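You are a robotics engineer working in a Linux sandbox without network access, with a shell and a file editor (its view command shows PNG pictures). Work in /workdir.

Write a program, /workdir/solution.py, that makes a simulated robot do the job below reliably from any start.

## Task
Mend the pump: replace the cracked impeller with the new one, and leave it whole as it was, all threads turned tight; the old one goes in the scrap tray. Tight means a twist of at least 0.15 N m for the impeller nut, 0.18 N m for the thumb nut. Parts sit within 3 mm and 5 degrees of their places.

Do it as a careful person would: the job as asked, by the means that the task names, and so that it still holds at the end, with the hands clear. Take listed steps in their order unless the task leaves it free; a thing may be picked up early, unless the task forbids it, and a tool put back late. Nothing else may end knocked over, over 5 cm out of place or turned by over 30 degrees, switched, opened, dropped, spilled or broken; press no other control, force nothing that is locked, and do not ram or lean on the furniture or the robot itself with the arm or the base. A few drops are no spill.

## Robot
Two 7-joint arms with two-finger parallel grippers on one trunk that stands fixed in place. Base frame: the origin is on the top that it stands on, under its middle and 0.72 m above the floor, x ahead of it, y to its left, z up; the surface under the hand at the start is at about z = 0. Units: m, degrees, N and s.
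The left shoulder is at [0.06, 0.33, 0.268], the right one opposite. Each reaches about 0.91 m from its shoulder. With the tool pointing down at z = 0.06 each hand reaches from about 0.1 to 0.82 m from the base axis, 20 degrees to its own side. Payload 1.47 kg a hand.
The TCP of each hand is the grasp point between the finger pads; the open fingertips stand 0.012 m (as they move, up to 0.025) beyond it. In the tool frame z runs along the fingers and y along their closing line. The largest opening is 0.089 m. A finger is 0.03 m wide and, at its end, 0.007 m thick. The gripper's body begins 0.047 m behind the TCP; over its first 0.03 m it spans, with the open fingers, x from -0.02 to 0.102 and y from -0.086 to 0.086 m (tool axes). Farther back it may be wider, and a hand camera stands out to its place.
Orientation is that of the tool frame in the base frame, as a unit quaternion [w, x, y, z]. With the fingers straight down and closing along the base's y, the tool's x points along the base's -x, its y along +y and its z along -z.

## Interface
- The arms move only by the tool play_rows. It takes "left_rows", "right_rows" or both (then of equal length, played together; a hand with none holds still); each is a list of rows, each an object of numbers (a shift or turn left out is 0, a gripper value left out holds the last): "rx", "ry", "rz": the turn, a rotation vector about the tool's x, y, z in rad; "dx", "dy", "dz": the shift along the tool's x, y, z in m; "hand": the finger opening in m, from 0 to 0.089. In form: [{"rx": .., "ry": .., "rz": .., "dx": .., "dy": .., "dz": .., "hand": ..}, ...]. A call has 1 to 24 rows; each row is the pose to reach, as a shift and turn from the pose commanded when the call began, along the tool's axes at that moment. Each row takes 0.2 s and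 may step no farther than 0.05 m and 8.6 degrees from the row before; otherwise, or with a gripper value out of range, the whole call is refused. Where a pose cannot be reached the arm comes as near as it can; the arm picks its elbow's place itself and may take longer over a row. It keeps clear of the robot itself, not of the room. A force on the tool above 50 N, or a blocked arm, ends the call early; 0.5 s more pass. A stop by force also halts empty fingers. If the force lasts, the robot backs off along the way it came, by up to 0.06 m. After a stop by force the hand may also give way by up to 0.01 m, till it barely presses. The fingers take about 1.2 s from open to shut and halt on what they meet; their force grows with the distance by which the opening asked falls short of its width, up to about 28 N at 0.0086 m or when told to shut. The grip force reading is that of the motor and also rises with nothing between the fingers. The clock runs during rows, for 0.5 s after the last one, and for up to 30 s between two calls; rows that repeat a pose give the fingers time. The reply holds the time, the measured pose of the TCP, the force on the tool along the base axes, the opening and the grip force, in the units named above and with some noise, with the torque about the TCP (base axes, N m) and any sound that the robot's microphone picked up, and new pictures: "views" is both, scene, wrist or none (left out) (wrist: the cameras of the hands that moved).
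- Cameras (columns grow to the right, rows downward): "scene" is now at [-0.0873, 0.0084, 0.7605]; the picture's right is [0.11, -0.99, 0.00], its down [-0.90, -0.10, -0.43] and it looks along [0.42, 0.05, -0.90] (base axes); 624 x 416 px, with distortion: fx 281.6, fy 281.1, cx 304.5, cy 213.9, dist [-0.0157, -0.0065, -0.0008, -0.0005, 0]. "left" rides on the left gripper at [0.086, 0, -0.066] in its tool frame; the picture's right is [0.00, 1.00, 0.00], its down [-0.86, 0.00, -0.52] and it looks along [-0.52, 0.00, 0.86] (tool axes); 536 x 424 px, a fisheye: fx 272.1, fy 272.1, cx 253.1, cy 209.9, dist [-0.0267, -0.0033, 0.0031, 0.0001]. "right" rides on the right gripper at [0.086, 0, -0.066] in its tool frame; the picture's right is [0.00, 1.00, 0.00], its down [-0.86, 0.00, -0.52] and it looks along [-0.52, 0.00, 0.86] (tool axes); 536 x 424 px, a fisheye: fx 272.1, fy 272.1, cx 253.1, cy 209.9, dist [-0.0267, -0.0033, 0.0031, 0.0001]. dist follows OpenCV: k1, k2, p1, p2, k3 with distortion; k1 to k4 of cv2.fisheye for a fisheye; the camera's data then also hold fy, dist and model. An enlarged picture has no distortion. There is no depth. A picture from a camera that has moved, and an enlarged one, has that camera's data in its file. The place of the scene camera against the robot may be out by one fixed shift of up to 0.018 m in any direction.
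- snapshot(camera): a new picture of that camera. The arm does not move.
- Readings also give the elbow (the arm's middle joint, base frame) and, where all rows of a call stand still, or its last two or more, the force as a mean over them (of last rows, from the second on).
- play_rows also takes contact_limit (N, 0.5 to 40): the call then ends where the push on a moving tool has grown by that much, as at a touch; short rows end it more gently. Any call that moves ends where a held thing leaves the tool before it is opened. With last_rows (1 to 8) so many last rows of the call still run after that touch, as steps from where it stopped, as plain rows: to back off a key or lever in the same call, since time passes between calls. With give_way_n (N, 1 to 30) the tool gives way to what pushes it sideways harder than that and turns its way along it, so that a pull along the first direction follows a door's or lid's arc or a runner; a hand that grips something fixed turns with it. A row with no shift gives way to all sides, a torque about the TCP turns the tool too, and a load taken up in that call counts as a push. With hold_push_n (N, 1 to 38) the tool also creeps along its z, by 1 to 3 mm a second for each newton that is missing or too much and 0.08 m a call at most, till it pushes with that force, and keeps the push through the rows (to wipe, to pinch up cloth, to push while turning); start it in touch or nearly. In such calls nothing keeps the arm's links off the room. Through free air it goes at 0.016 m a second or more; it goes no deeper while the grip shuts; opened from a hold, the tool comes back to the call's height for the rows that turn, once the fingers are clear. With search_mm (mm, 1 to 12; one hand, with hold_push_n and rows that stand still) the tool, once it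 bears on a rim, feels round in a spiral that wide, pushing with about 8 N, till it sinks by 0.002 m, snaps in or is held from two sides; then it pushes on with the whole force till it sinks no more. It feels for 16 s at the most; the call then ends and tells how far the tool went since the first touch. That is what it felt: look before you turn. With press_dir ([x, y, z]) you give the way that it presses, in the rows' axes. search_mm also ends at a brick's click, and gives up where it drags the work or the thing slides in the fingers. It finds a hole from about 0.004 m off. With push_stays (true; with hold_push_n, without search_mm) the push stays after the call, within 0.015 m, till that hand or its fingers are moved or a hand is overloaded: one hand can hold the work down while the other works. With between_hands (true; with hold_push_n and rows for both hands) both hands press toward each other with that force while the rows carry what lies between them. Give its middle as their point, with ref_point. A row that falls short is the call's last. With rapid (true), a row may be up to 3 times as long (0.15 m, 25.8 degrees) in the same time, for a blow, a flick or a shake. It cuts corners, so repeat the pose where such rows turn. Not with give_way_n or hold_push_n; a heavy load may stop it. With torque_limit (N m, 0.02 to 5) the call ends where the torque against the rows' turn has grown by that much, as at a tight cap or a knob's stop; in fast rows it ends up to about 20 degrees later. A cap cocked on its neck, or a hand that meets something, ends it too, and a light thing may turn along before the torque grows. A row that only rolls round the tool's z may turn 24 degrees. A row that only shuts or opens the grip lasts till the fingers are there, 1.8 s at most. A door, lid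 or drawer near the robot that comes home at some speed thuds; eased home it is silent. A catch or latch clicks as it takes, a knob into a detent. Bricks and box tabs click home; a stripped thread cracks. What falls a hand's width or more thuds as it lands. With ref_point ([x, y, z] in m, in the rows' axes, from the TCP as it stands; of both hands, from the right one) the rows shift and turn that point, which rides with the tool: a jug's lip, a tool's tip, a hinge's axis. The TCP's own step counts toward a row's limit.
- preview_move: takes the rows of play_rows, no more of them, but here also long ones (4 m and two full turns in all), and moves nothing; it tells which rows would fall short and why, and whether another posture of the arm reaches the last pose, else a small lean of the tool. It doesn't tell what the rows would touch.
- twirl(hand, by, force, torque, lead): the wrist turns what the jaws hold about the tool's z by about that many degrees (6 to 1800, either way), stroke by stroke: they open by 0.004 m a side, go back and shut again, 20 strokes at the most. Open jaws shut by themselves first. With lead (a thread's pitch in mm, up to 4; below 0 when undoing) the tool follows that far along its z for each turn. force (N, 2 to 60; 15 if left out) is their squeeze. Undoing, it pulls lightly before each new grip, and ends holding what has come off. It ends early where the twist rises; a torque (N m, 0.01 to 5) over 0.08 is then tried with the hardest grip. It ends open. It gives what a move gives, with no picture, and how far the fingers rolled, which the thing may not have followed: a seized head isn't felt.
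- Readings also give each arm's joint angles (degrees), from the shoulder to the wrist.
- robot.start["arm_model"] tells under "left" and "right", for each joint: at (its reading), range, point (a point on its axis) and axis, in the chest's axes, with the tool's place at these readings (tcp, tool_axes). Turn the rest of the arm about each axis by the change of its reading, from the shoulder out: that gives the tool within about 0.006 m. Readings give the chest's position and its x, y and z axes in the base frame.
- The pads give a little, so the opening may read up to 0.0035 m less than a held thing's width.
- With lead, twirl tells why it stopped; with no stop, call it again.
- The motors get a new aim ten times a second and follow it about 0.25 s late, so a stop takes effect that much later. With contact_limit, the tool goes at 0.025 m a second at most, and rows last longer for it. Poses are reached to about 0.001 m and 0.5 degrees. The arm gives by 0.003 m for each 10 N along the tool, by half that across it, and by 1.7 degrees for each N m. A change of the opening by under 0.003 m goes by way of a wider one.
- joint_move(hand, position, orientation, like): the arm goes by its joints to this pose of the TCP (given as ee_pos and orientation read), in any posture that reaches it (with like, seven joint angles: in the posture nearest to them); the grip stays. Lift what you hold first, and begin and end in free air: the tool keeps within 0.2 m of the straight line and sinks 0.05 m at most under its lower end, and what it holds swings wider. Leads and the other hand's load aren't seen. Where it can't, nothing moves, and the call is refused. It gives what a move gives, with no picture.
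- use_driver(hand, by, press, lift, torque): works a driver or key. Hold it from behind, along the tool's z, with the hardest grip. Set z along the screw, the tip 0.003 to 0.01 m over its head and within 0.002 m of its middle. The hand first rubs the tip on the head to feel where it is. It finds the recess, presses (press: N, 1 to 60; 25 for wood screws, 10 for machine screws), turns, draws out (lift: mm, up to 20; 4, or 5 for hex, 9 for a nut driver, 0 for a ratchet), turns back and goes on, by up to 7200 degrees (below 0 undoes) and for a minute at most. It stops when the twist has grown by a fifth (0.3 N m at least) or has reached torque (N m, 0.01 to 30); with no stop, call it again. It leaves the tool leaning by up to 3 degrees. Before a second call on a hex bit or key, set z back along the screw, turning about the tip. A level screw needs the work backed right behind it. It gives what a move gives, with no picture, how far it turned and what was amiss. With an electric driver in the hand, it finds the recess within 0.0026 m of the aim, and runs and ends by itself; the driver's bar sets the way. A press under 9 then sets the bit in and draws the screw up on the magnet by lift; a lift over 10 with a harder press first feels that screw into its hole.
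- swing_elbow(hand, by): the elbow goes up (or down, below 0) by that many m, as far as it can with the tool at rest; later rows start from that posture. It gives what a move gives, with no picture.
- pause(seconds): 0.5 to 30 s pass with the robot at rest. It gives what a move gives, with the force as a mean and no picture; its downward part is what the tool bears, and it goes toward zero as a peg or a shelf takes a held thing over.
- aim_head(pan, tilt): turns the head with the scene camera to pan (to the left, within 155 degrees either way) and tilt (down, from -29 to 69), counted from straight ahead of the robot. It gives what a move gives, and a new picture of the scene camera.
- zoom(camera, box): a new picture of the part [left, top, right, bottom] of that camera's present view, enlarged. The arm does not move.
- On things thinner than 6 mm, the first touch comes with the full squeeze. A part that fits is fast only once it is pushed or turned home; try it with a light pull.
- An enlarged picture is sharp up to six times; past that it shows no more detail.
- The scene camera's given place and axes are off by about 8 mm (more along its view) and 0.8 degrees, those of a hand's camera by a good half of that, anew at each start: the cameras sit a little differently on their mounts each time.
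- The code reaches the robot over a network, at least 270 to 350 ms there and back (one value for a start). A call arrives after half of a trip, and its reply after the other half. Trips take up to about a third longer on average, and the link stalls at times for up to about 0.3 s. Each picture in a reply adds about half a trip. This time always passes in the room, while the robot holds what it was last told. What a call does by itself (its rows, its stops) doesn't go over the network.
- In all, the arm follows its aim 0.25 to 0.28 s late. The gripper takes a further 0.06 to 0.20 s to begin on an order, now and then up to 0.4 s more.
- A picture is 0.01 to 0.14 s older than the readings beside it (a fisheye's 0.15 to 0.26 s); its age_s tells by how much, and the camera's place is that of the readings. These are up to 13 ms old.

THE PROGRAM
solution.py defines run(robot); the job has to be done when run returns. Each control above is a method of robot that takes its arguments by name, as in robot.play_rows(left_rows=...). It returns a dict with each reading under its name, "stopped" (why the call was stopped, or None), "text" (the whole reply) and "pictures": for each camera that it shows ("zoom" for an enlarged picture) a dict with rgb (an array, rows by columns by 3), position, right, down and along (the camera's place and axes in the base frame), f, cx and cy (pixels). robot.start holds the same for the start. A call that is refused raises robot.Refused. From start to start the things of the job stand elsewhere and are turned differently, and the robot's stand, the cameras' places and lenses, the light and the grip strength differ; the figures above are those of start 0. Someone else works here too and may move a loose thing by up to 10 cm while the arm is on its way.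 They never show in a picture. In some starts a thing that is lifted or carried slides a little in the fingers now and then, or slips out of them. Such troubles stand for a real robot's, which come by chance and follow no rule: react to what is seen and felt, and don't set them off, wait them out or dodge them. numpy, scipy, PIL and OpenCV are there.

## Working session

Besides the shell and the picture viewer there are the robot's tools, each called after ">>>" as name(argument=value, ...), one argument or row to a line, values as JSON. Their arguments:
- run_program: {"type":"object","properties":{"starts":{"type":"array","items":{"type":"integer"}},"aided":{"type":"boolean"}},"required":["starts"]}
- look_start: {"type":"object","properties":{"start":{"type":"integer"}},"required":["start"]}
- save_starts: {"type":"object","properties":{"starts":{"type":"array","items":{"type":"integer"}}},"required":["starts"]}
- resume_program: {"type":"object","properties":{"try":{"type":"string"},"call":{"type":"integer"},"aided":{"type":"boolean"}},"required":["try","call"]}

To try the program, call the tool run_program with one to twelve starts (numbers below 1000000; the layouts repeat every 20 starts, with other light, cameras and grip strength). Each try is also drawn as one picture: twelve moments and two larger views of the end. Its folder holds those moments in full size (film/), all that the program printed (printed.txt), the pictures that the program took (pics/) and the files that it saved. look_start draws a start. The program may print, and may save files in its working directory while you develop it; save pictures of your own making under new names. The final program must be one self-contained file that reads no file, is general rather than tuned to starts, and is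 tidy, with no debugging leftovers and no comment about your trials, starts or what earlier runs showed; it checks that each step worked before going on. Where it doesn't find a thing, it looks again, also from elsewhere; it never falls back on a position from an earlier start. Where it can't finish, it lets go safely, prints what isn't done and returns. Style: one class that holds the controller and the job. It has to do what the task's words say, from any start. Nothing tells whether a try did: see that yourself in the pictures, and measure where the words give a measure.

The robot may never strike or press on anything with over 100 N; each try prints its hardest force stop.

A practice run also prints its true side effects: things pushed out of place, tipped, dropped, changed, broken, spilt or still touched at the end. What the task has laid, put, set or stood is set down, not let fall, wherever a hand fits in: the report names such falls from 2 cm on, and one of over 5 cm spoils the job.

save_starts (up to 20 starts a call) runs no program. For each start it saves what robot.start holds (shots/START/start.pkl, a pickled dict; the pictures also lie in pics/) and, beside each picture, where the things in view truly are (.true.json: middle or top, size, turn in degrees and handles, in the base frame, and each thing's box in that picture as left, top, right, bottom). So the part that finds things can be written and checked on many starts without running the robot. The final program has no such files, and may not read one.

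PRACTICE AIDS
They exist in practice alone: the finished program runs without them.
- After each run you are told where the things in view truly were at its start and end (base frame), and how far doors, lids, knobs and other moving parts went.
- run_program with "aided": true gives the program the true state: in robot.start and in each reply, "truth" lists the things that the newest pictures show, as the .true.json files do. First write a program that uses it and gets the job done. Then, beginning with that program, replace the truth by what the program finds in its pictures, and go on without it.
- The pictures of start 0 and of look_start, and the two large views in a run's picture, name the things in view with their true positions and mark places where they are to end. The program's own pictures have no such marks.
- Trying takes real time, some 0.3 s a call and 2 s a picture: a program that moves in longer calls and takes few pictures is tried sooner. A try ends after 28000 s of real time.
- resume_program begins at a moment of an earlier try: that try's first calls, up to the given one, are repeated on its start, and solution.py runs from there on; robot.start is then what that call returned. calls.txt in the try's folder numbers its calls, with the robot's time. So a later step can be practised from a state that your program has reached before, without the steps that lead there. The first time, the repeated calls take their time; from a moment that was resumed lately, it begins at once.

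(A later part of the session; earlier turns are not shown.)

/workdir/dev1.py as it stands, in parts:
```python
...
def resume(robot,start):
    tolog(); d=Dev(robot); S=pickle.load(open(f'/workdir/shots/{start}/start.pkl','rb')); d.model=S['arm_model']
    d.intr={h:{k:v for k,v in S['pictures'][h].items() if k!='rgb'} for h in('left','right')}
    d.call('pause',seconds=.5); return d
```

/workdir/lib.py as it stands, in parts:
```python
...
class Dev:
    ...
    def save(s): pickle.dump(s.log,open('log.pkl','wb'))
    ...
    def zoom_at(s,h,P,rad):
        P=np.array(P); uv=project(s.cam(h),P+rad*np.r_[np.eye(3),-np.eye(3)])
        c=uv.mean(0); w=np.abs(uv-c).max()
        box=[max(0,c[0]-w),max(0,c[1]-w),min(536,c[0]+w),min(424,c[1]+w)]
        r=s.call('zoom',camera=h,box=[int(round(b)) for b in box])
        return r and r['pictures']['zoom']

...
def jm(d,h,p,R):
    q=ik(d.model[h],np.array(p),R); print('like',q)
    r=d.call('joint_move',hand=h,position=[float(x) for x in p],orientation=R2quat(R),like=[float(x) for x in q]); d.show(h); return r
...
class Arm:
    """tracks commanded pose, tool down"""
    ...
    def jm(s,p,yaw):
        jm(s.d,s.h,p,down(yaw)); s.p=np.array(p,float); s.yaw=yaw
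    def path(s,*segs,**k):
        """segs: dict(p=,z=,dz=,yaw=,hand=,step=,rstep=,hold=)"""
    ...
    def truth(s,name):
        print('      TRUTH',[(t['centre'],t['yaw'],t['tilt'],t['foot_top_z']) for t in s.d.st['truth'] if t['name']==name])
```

View /workdir/pics/m.png

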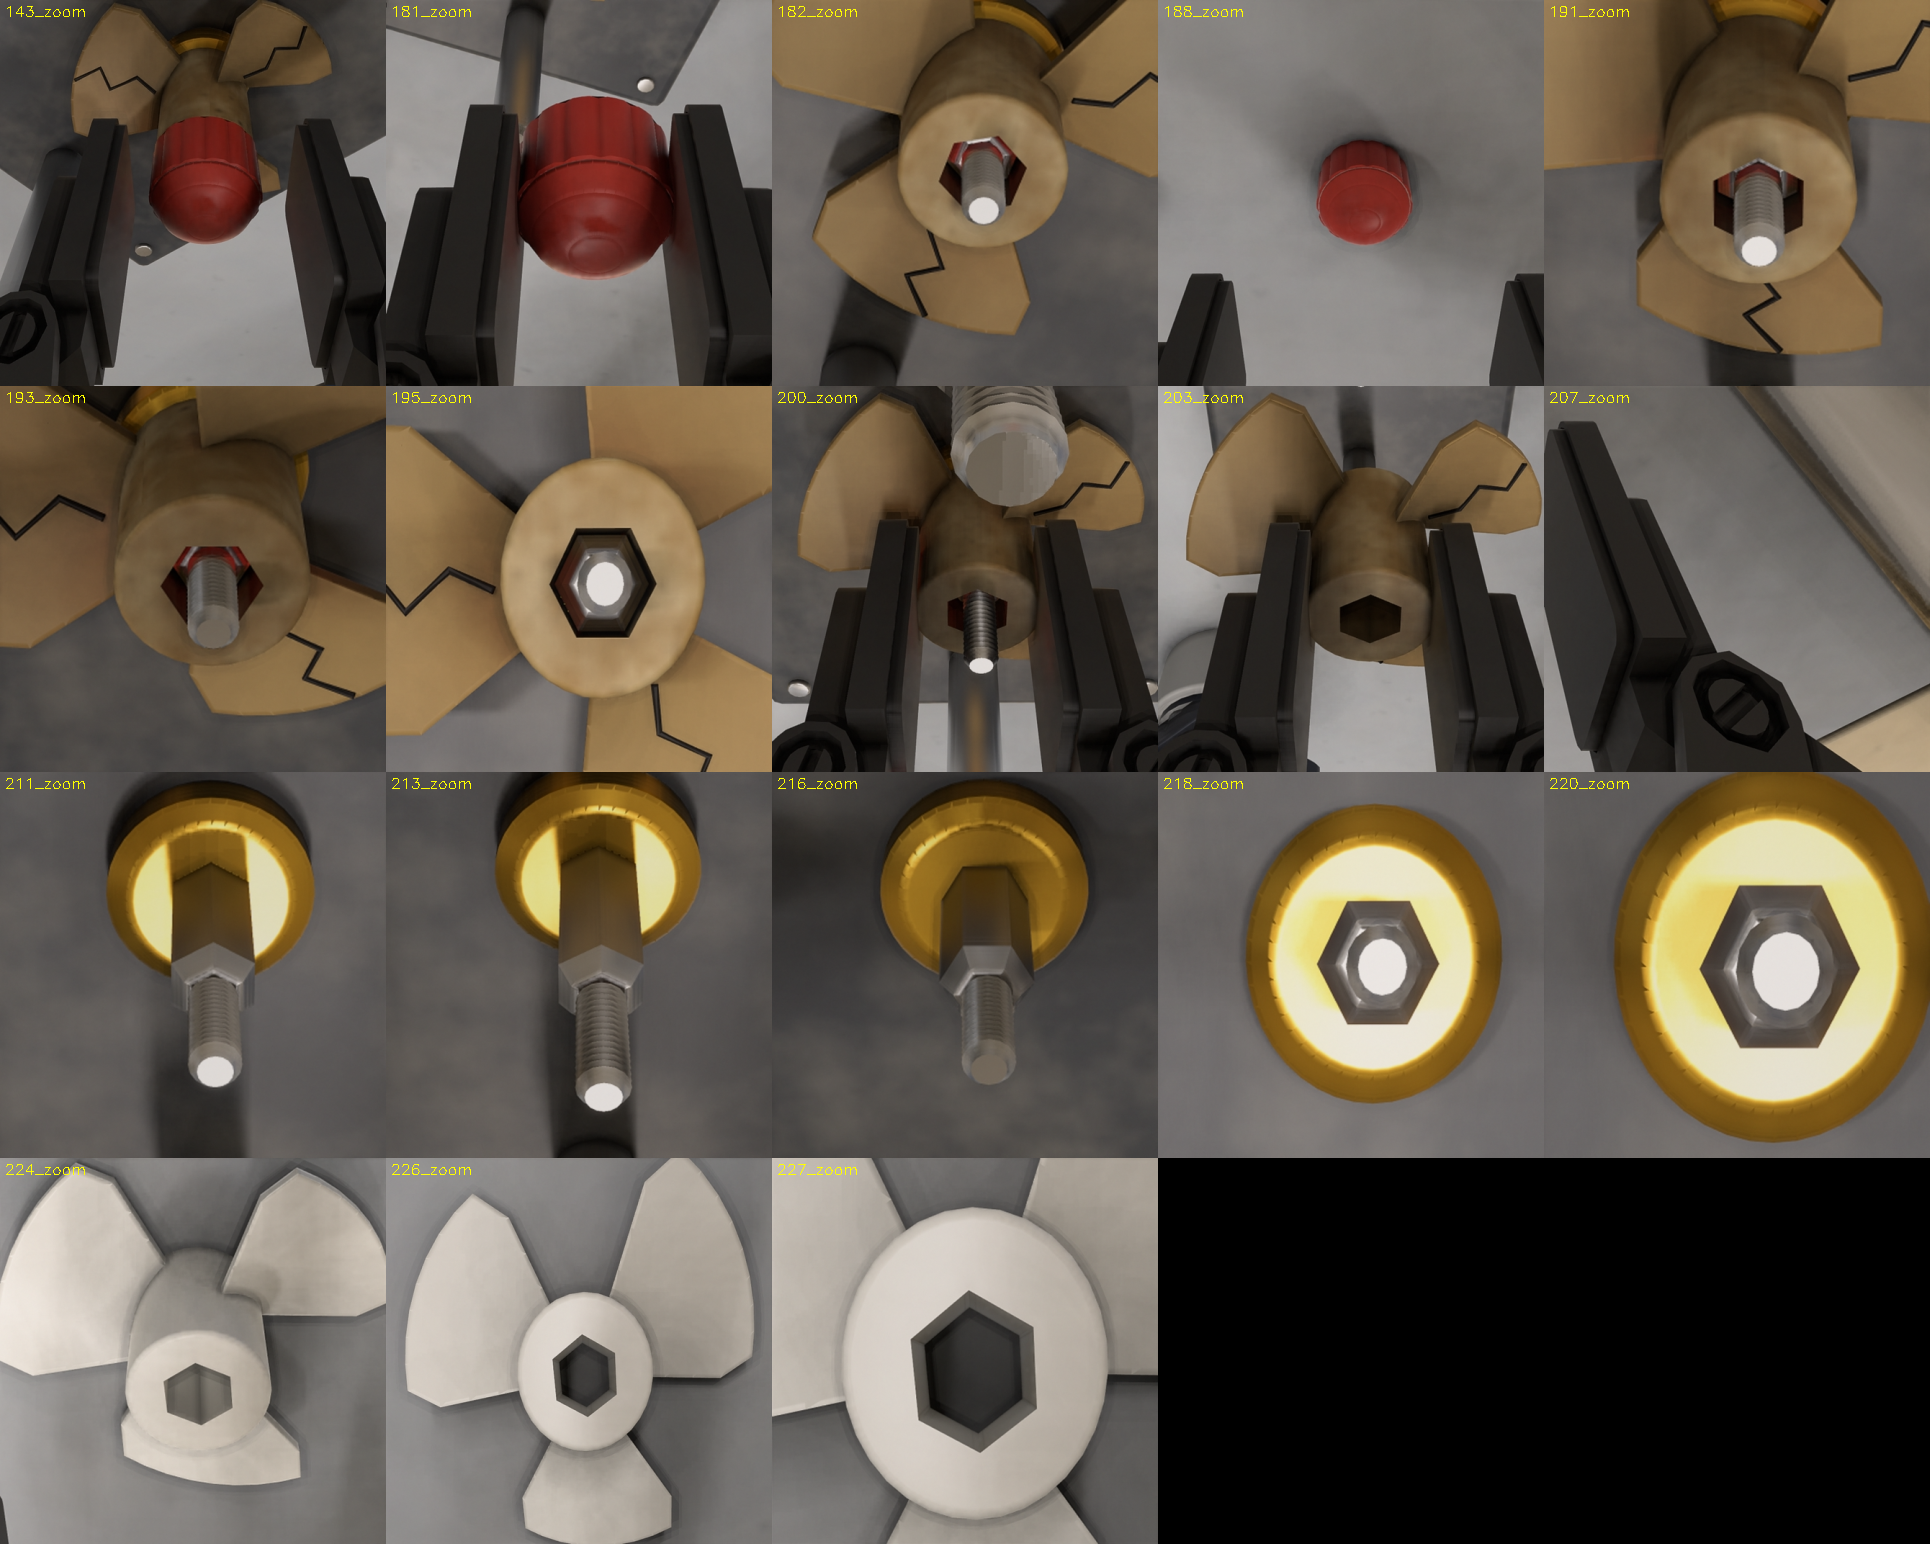

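```bash
cd /workdir; R=$(ls -d runs/* | tail -1); grep -A12 '^\[58\]' $R/log.txt | sed "s/'orientation.*'like': \[[^]]*\]//" | cut -c1-420; grep -n '' $R/calls.txt | sed -n '160,168p;186,190p'
```

```text
[58] t=395.1 zoom {'camera': 'right', 'box': [176, 191, 327, 341]} stopped= None ['3.14 times; it has an f, cx and cy of its own']
like [-23.958  -35.2884   0.     147.9868  -0.0011  67.3005  -3.9686]
[59] t=398.0 joint_move {'hand': 'right', 'position': [0.33, -0.45, 0.23], } stopped= stopped (right hand): the force on the tool passed its limit at 51 N (the readings are from after the stop); the commanded pose is now the measured one ['stops so far: 1, the hardest at 51 N', 'stopped (right hand): the force on the tool passed its limit at 51 N (the readings are from after the stop); the commanded pose is now the m
      right [ 0.401  -0.3356  0.2464] yaw 0.9 z [ 0.0185 -0.0618] F [-0.4, 0.2, 1.2] T [0.02, 0.04, 0.01] gap 0.0219 27.6 q [-1.4, -26.8, 2.4, 139.6, -2.7, 66.1, 1.0]
[60] t=399.3 play_rows {} stopped= stopped in row 3 (right hand): the force on the tool passed its limit at 50 N (the readings are from after the stop); the commanded pose is now the measured one ['stops so far: 2, the hardest at 51 N', 'stopped in row 3 (right hand): the force on the tool passed its limit at 50 N (the readings are from after the stop); the commanded pose is now the measured one']
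     cmd [ 0.33   -0.45    0.2211] -20 mean None right [ 0.4039 -0.3338  0.2211] yaw 1.1 z [ 0.0286 -0.0677] F [0.6, -0.4, -0.2] T [-0.01, 0.0, 0.01] gap 0.0219 27.5 q [-1.2, -25.4, 2.7, 142.9, -3.2, 61.0, 1.7]
REFUSED play_rows the rows must be a list of 1 to 24 entries
[61] t=401.9 play_rows {} stopped= None ['heard: thud', 'stops so far: 2, the hardest at 51 N']
     cmd [ 0.33  -0.45   0.094] -20 mean None right [ 0.4073 -0.3376  0.0947] yaw 2.5 z [ 0.0577 -0.0827] F [-5.8, 5.7, 3.1] T [-0.62, -0.85, 0.66] gap 0.0503 0.0 q [-2.6, -11.8, 3.3, 155.2, -7.5, 33.5, 4.5]
[62] t=401.9 zoom {'camera': 'right', 'box': [319, 243, 424, 348]} stopped= None ['3.34 times; it has an f, cx and cy of its own']
[63] t=404.1 play_rows {} stopped= None ['stops so far: 2, the hardest at 51 N']
     cmd [ 0.33 -0.45  0.25] -20 mean None right [ 0.4045 -0.3318  0.2481] yaw 1.2 z [ 0.0286 -0.0657] F [0.8, -0.5, -0.5] T [0.01, 0.02, -0.04] gap 0.0503 0.1 q [-1.0, -26.6, 2.7, 139.3, -2.8, 65.7, 1.4]
      TRUTH [([0.403, -0.336, 0.015], 179.0, 0, [0.0, 0.03])]
160:160 389.9 s play_rows
161:161 390.2 s zoom
162:162 393.7 s play_rows
163:163 395.1 s play_rows
164:164 395.4 s zoom
165:165 398.0 s joint_move
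166:166 399.3 s play_rows
167:167 401.9 s play_rows
168:168 402.2 s zoom
186:186 426.3 s zoom
187:187 426.8 s zoom
```

```bash
cd /workdir; cat >> dev1.py <<'E'
def pick(a,P,yaw,z,w):
    a.path(dict(z=.23)); a.jm([*P,.23],yaw); a.path(dict(z=z+.03,hand=w)); a.path(dict(z=z,step=.01)); a.path(dict(hand=0)); a.path(dict(z=.27))
def screw(a,P,z,mid,w,name,lead,half=150,nmax=12,final=25):
    d=a.d
    a.jm([*P,.23],mid); a.path(dict(yaw=mid+half,rstep=23)); a.path(dict(z=z+.02)); 
    a.path(dict(z=z+.002,step=.002),contact_limit=4); a.truth(name)
    a.path(dict(dz=-.001,hold=2)); a.truth(name)
    for i in range(nmax):
        r=a.path(dict(hand=w-.004),dict(yaw=mid-half,rstep=23,dz=-lead*2*half/360),torque_limit=.08); a.truth(name)
        if r['stopped']: break
        a.path(dict(hand=w+.012),dict(yaw=mid+half,rstep=23))
    a.path(dict(hand=w+.012),dict(yaw=mid+60,rstep=23)); a.truth(name); a.path(dict(hand=0))
    for j in range(final):
        r=a.path(dict(yaw=a.yaw-3,hold=1)); a.truth(name)
        if abs(r['right_ft_torque'][2])>.4: break
    a.path(dict(hand=w+.012),dict(z=.23)); a.truth(name)
E
cat > solution.py <<'E'
import sys,time; sys.path.insert(0,'/workdir')
from dev1 import *
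def run(robot):
    d=resume(robot,3); a=Arm(d,'right')
    c=np.array([0.2758,0.1485]); u=np.array([1,1])/2**.5
    A=c+u*.063; B=c-u*.063
    try:
        n=np.array([.245,-.116])-.0027*np.array([np.cos(np.radians(-5)),np.sin(np.radians(-5))])
        pick(a,n,55,.044,.04); a.truth('new impeller')
        a.jm([*c,.23],45); d.zoom_at(a.h,[*c,.21],.03); a.truth('new impeller')
        a.path(dict(z=.172)); a.path(dict(z=.12,step=.003),contact_limit=5); a.truth('new impeller')
        a.path(dict(hand=.04),dict(z=.2)); a.truth('new impeller'); d.zoom_at(a.h,[*c,.10],.045)
        pick(a,[.361,-.361],45,.028,.04); a.truth('impeller nut')
        screw(a,c,.138,65,.025,'impeller nut',.001); a.truth('new impeller'); d.zoom_at(a.h,[*c,.11],.045)
        pick(a,[.401,-.06],45,.094,.04); a.truth('impeller guard')
        a.jm([*c,.27],45); d.zoom_at(a.h,[*c,.24],.07);d.zoom_at(a.h,[*A,.24],.02)
        a.path(dict(z=.195,step=.02)); d.zoom_at(a.h,[*A,.165],.025);a.path(dict(z=.16,step=.003),contact_limit=5); a.truth('impeller guard')
        a.path(dict(hand=.04),dict(z=.22)); a.truth('impeller guard')
        pick(a,[.36,-.199],45,.027,.045)
        screw(a,B,.167,70,.028,'thumb nut',.00125,final=40)
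    finally: d.save()
E
```

```text
(no output)
```

>>> resume_program(
  try="runs/009_start3",
  call=187,
  aided=true,
)

```text
start 3: the program ran to its end; ended at 722 s after 142 calls; force stops 2, the hardest at 51 N; side effects: pump impeller old was dropped, not set down; picture: runs/010_start3/film.png
truly, at the start (base frame, m): new impeller middle [0.245, -0.116, 0.015], turned -5.0 degrees; impeller guard middle [0.276, 0.148, 0.117], turned -135.0 degrees; impeller nut middle [0.276, 0.148, 0.12], turned -135.0 degrees; thumb nut middle [0.32, 0.193, 0.149], turned -135.0 degrees; thumb nut middle [0.231, 0.104, 0.149], turned -135.0 degrees; cracked impeller middle [0.274, 0.147, 0.095], turned -135.0 degrees; pump scrap top [0.555, 0.407, 0.004], turned -135.0 degrees; leaflet middle [0.64, 0.053, 0.133], turned -118.0 degrees; scrap tray middle [0.555, 0.407, 0.015], turned -135.0 degrees
truly, at the end (base frame, m): new impeller middle [0.278, 0.148, 0.095], turned -15.0 degrees; impeller guard middle [0.276, 0.149, 0.117], turned -135.0 degrees; impeller nut middle [0.276, 0.148, 0.12], turned 41.0 degrees; thumb nut middle [0.361, -0.28, 0.01], turned -97.0 degrees; thumb nut middle [0.231, 0.104, 0.149], turned 54.0 degrees; cracked impeller middle [0.403, -0.336, 0.015], turned 179.0 degrees; pump scrap top [0.555, 0.407, 0.004], turned -135.0 degrees; leaflet middle [0.64, 0.053, 0.133], turned -118.0 degrees
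```

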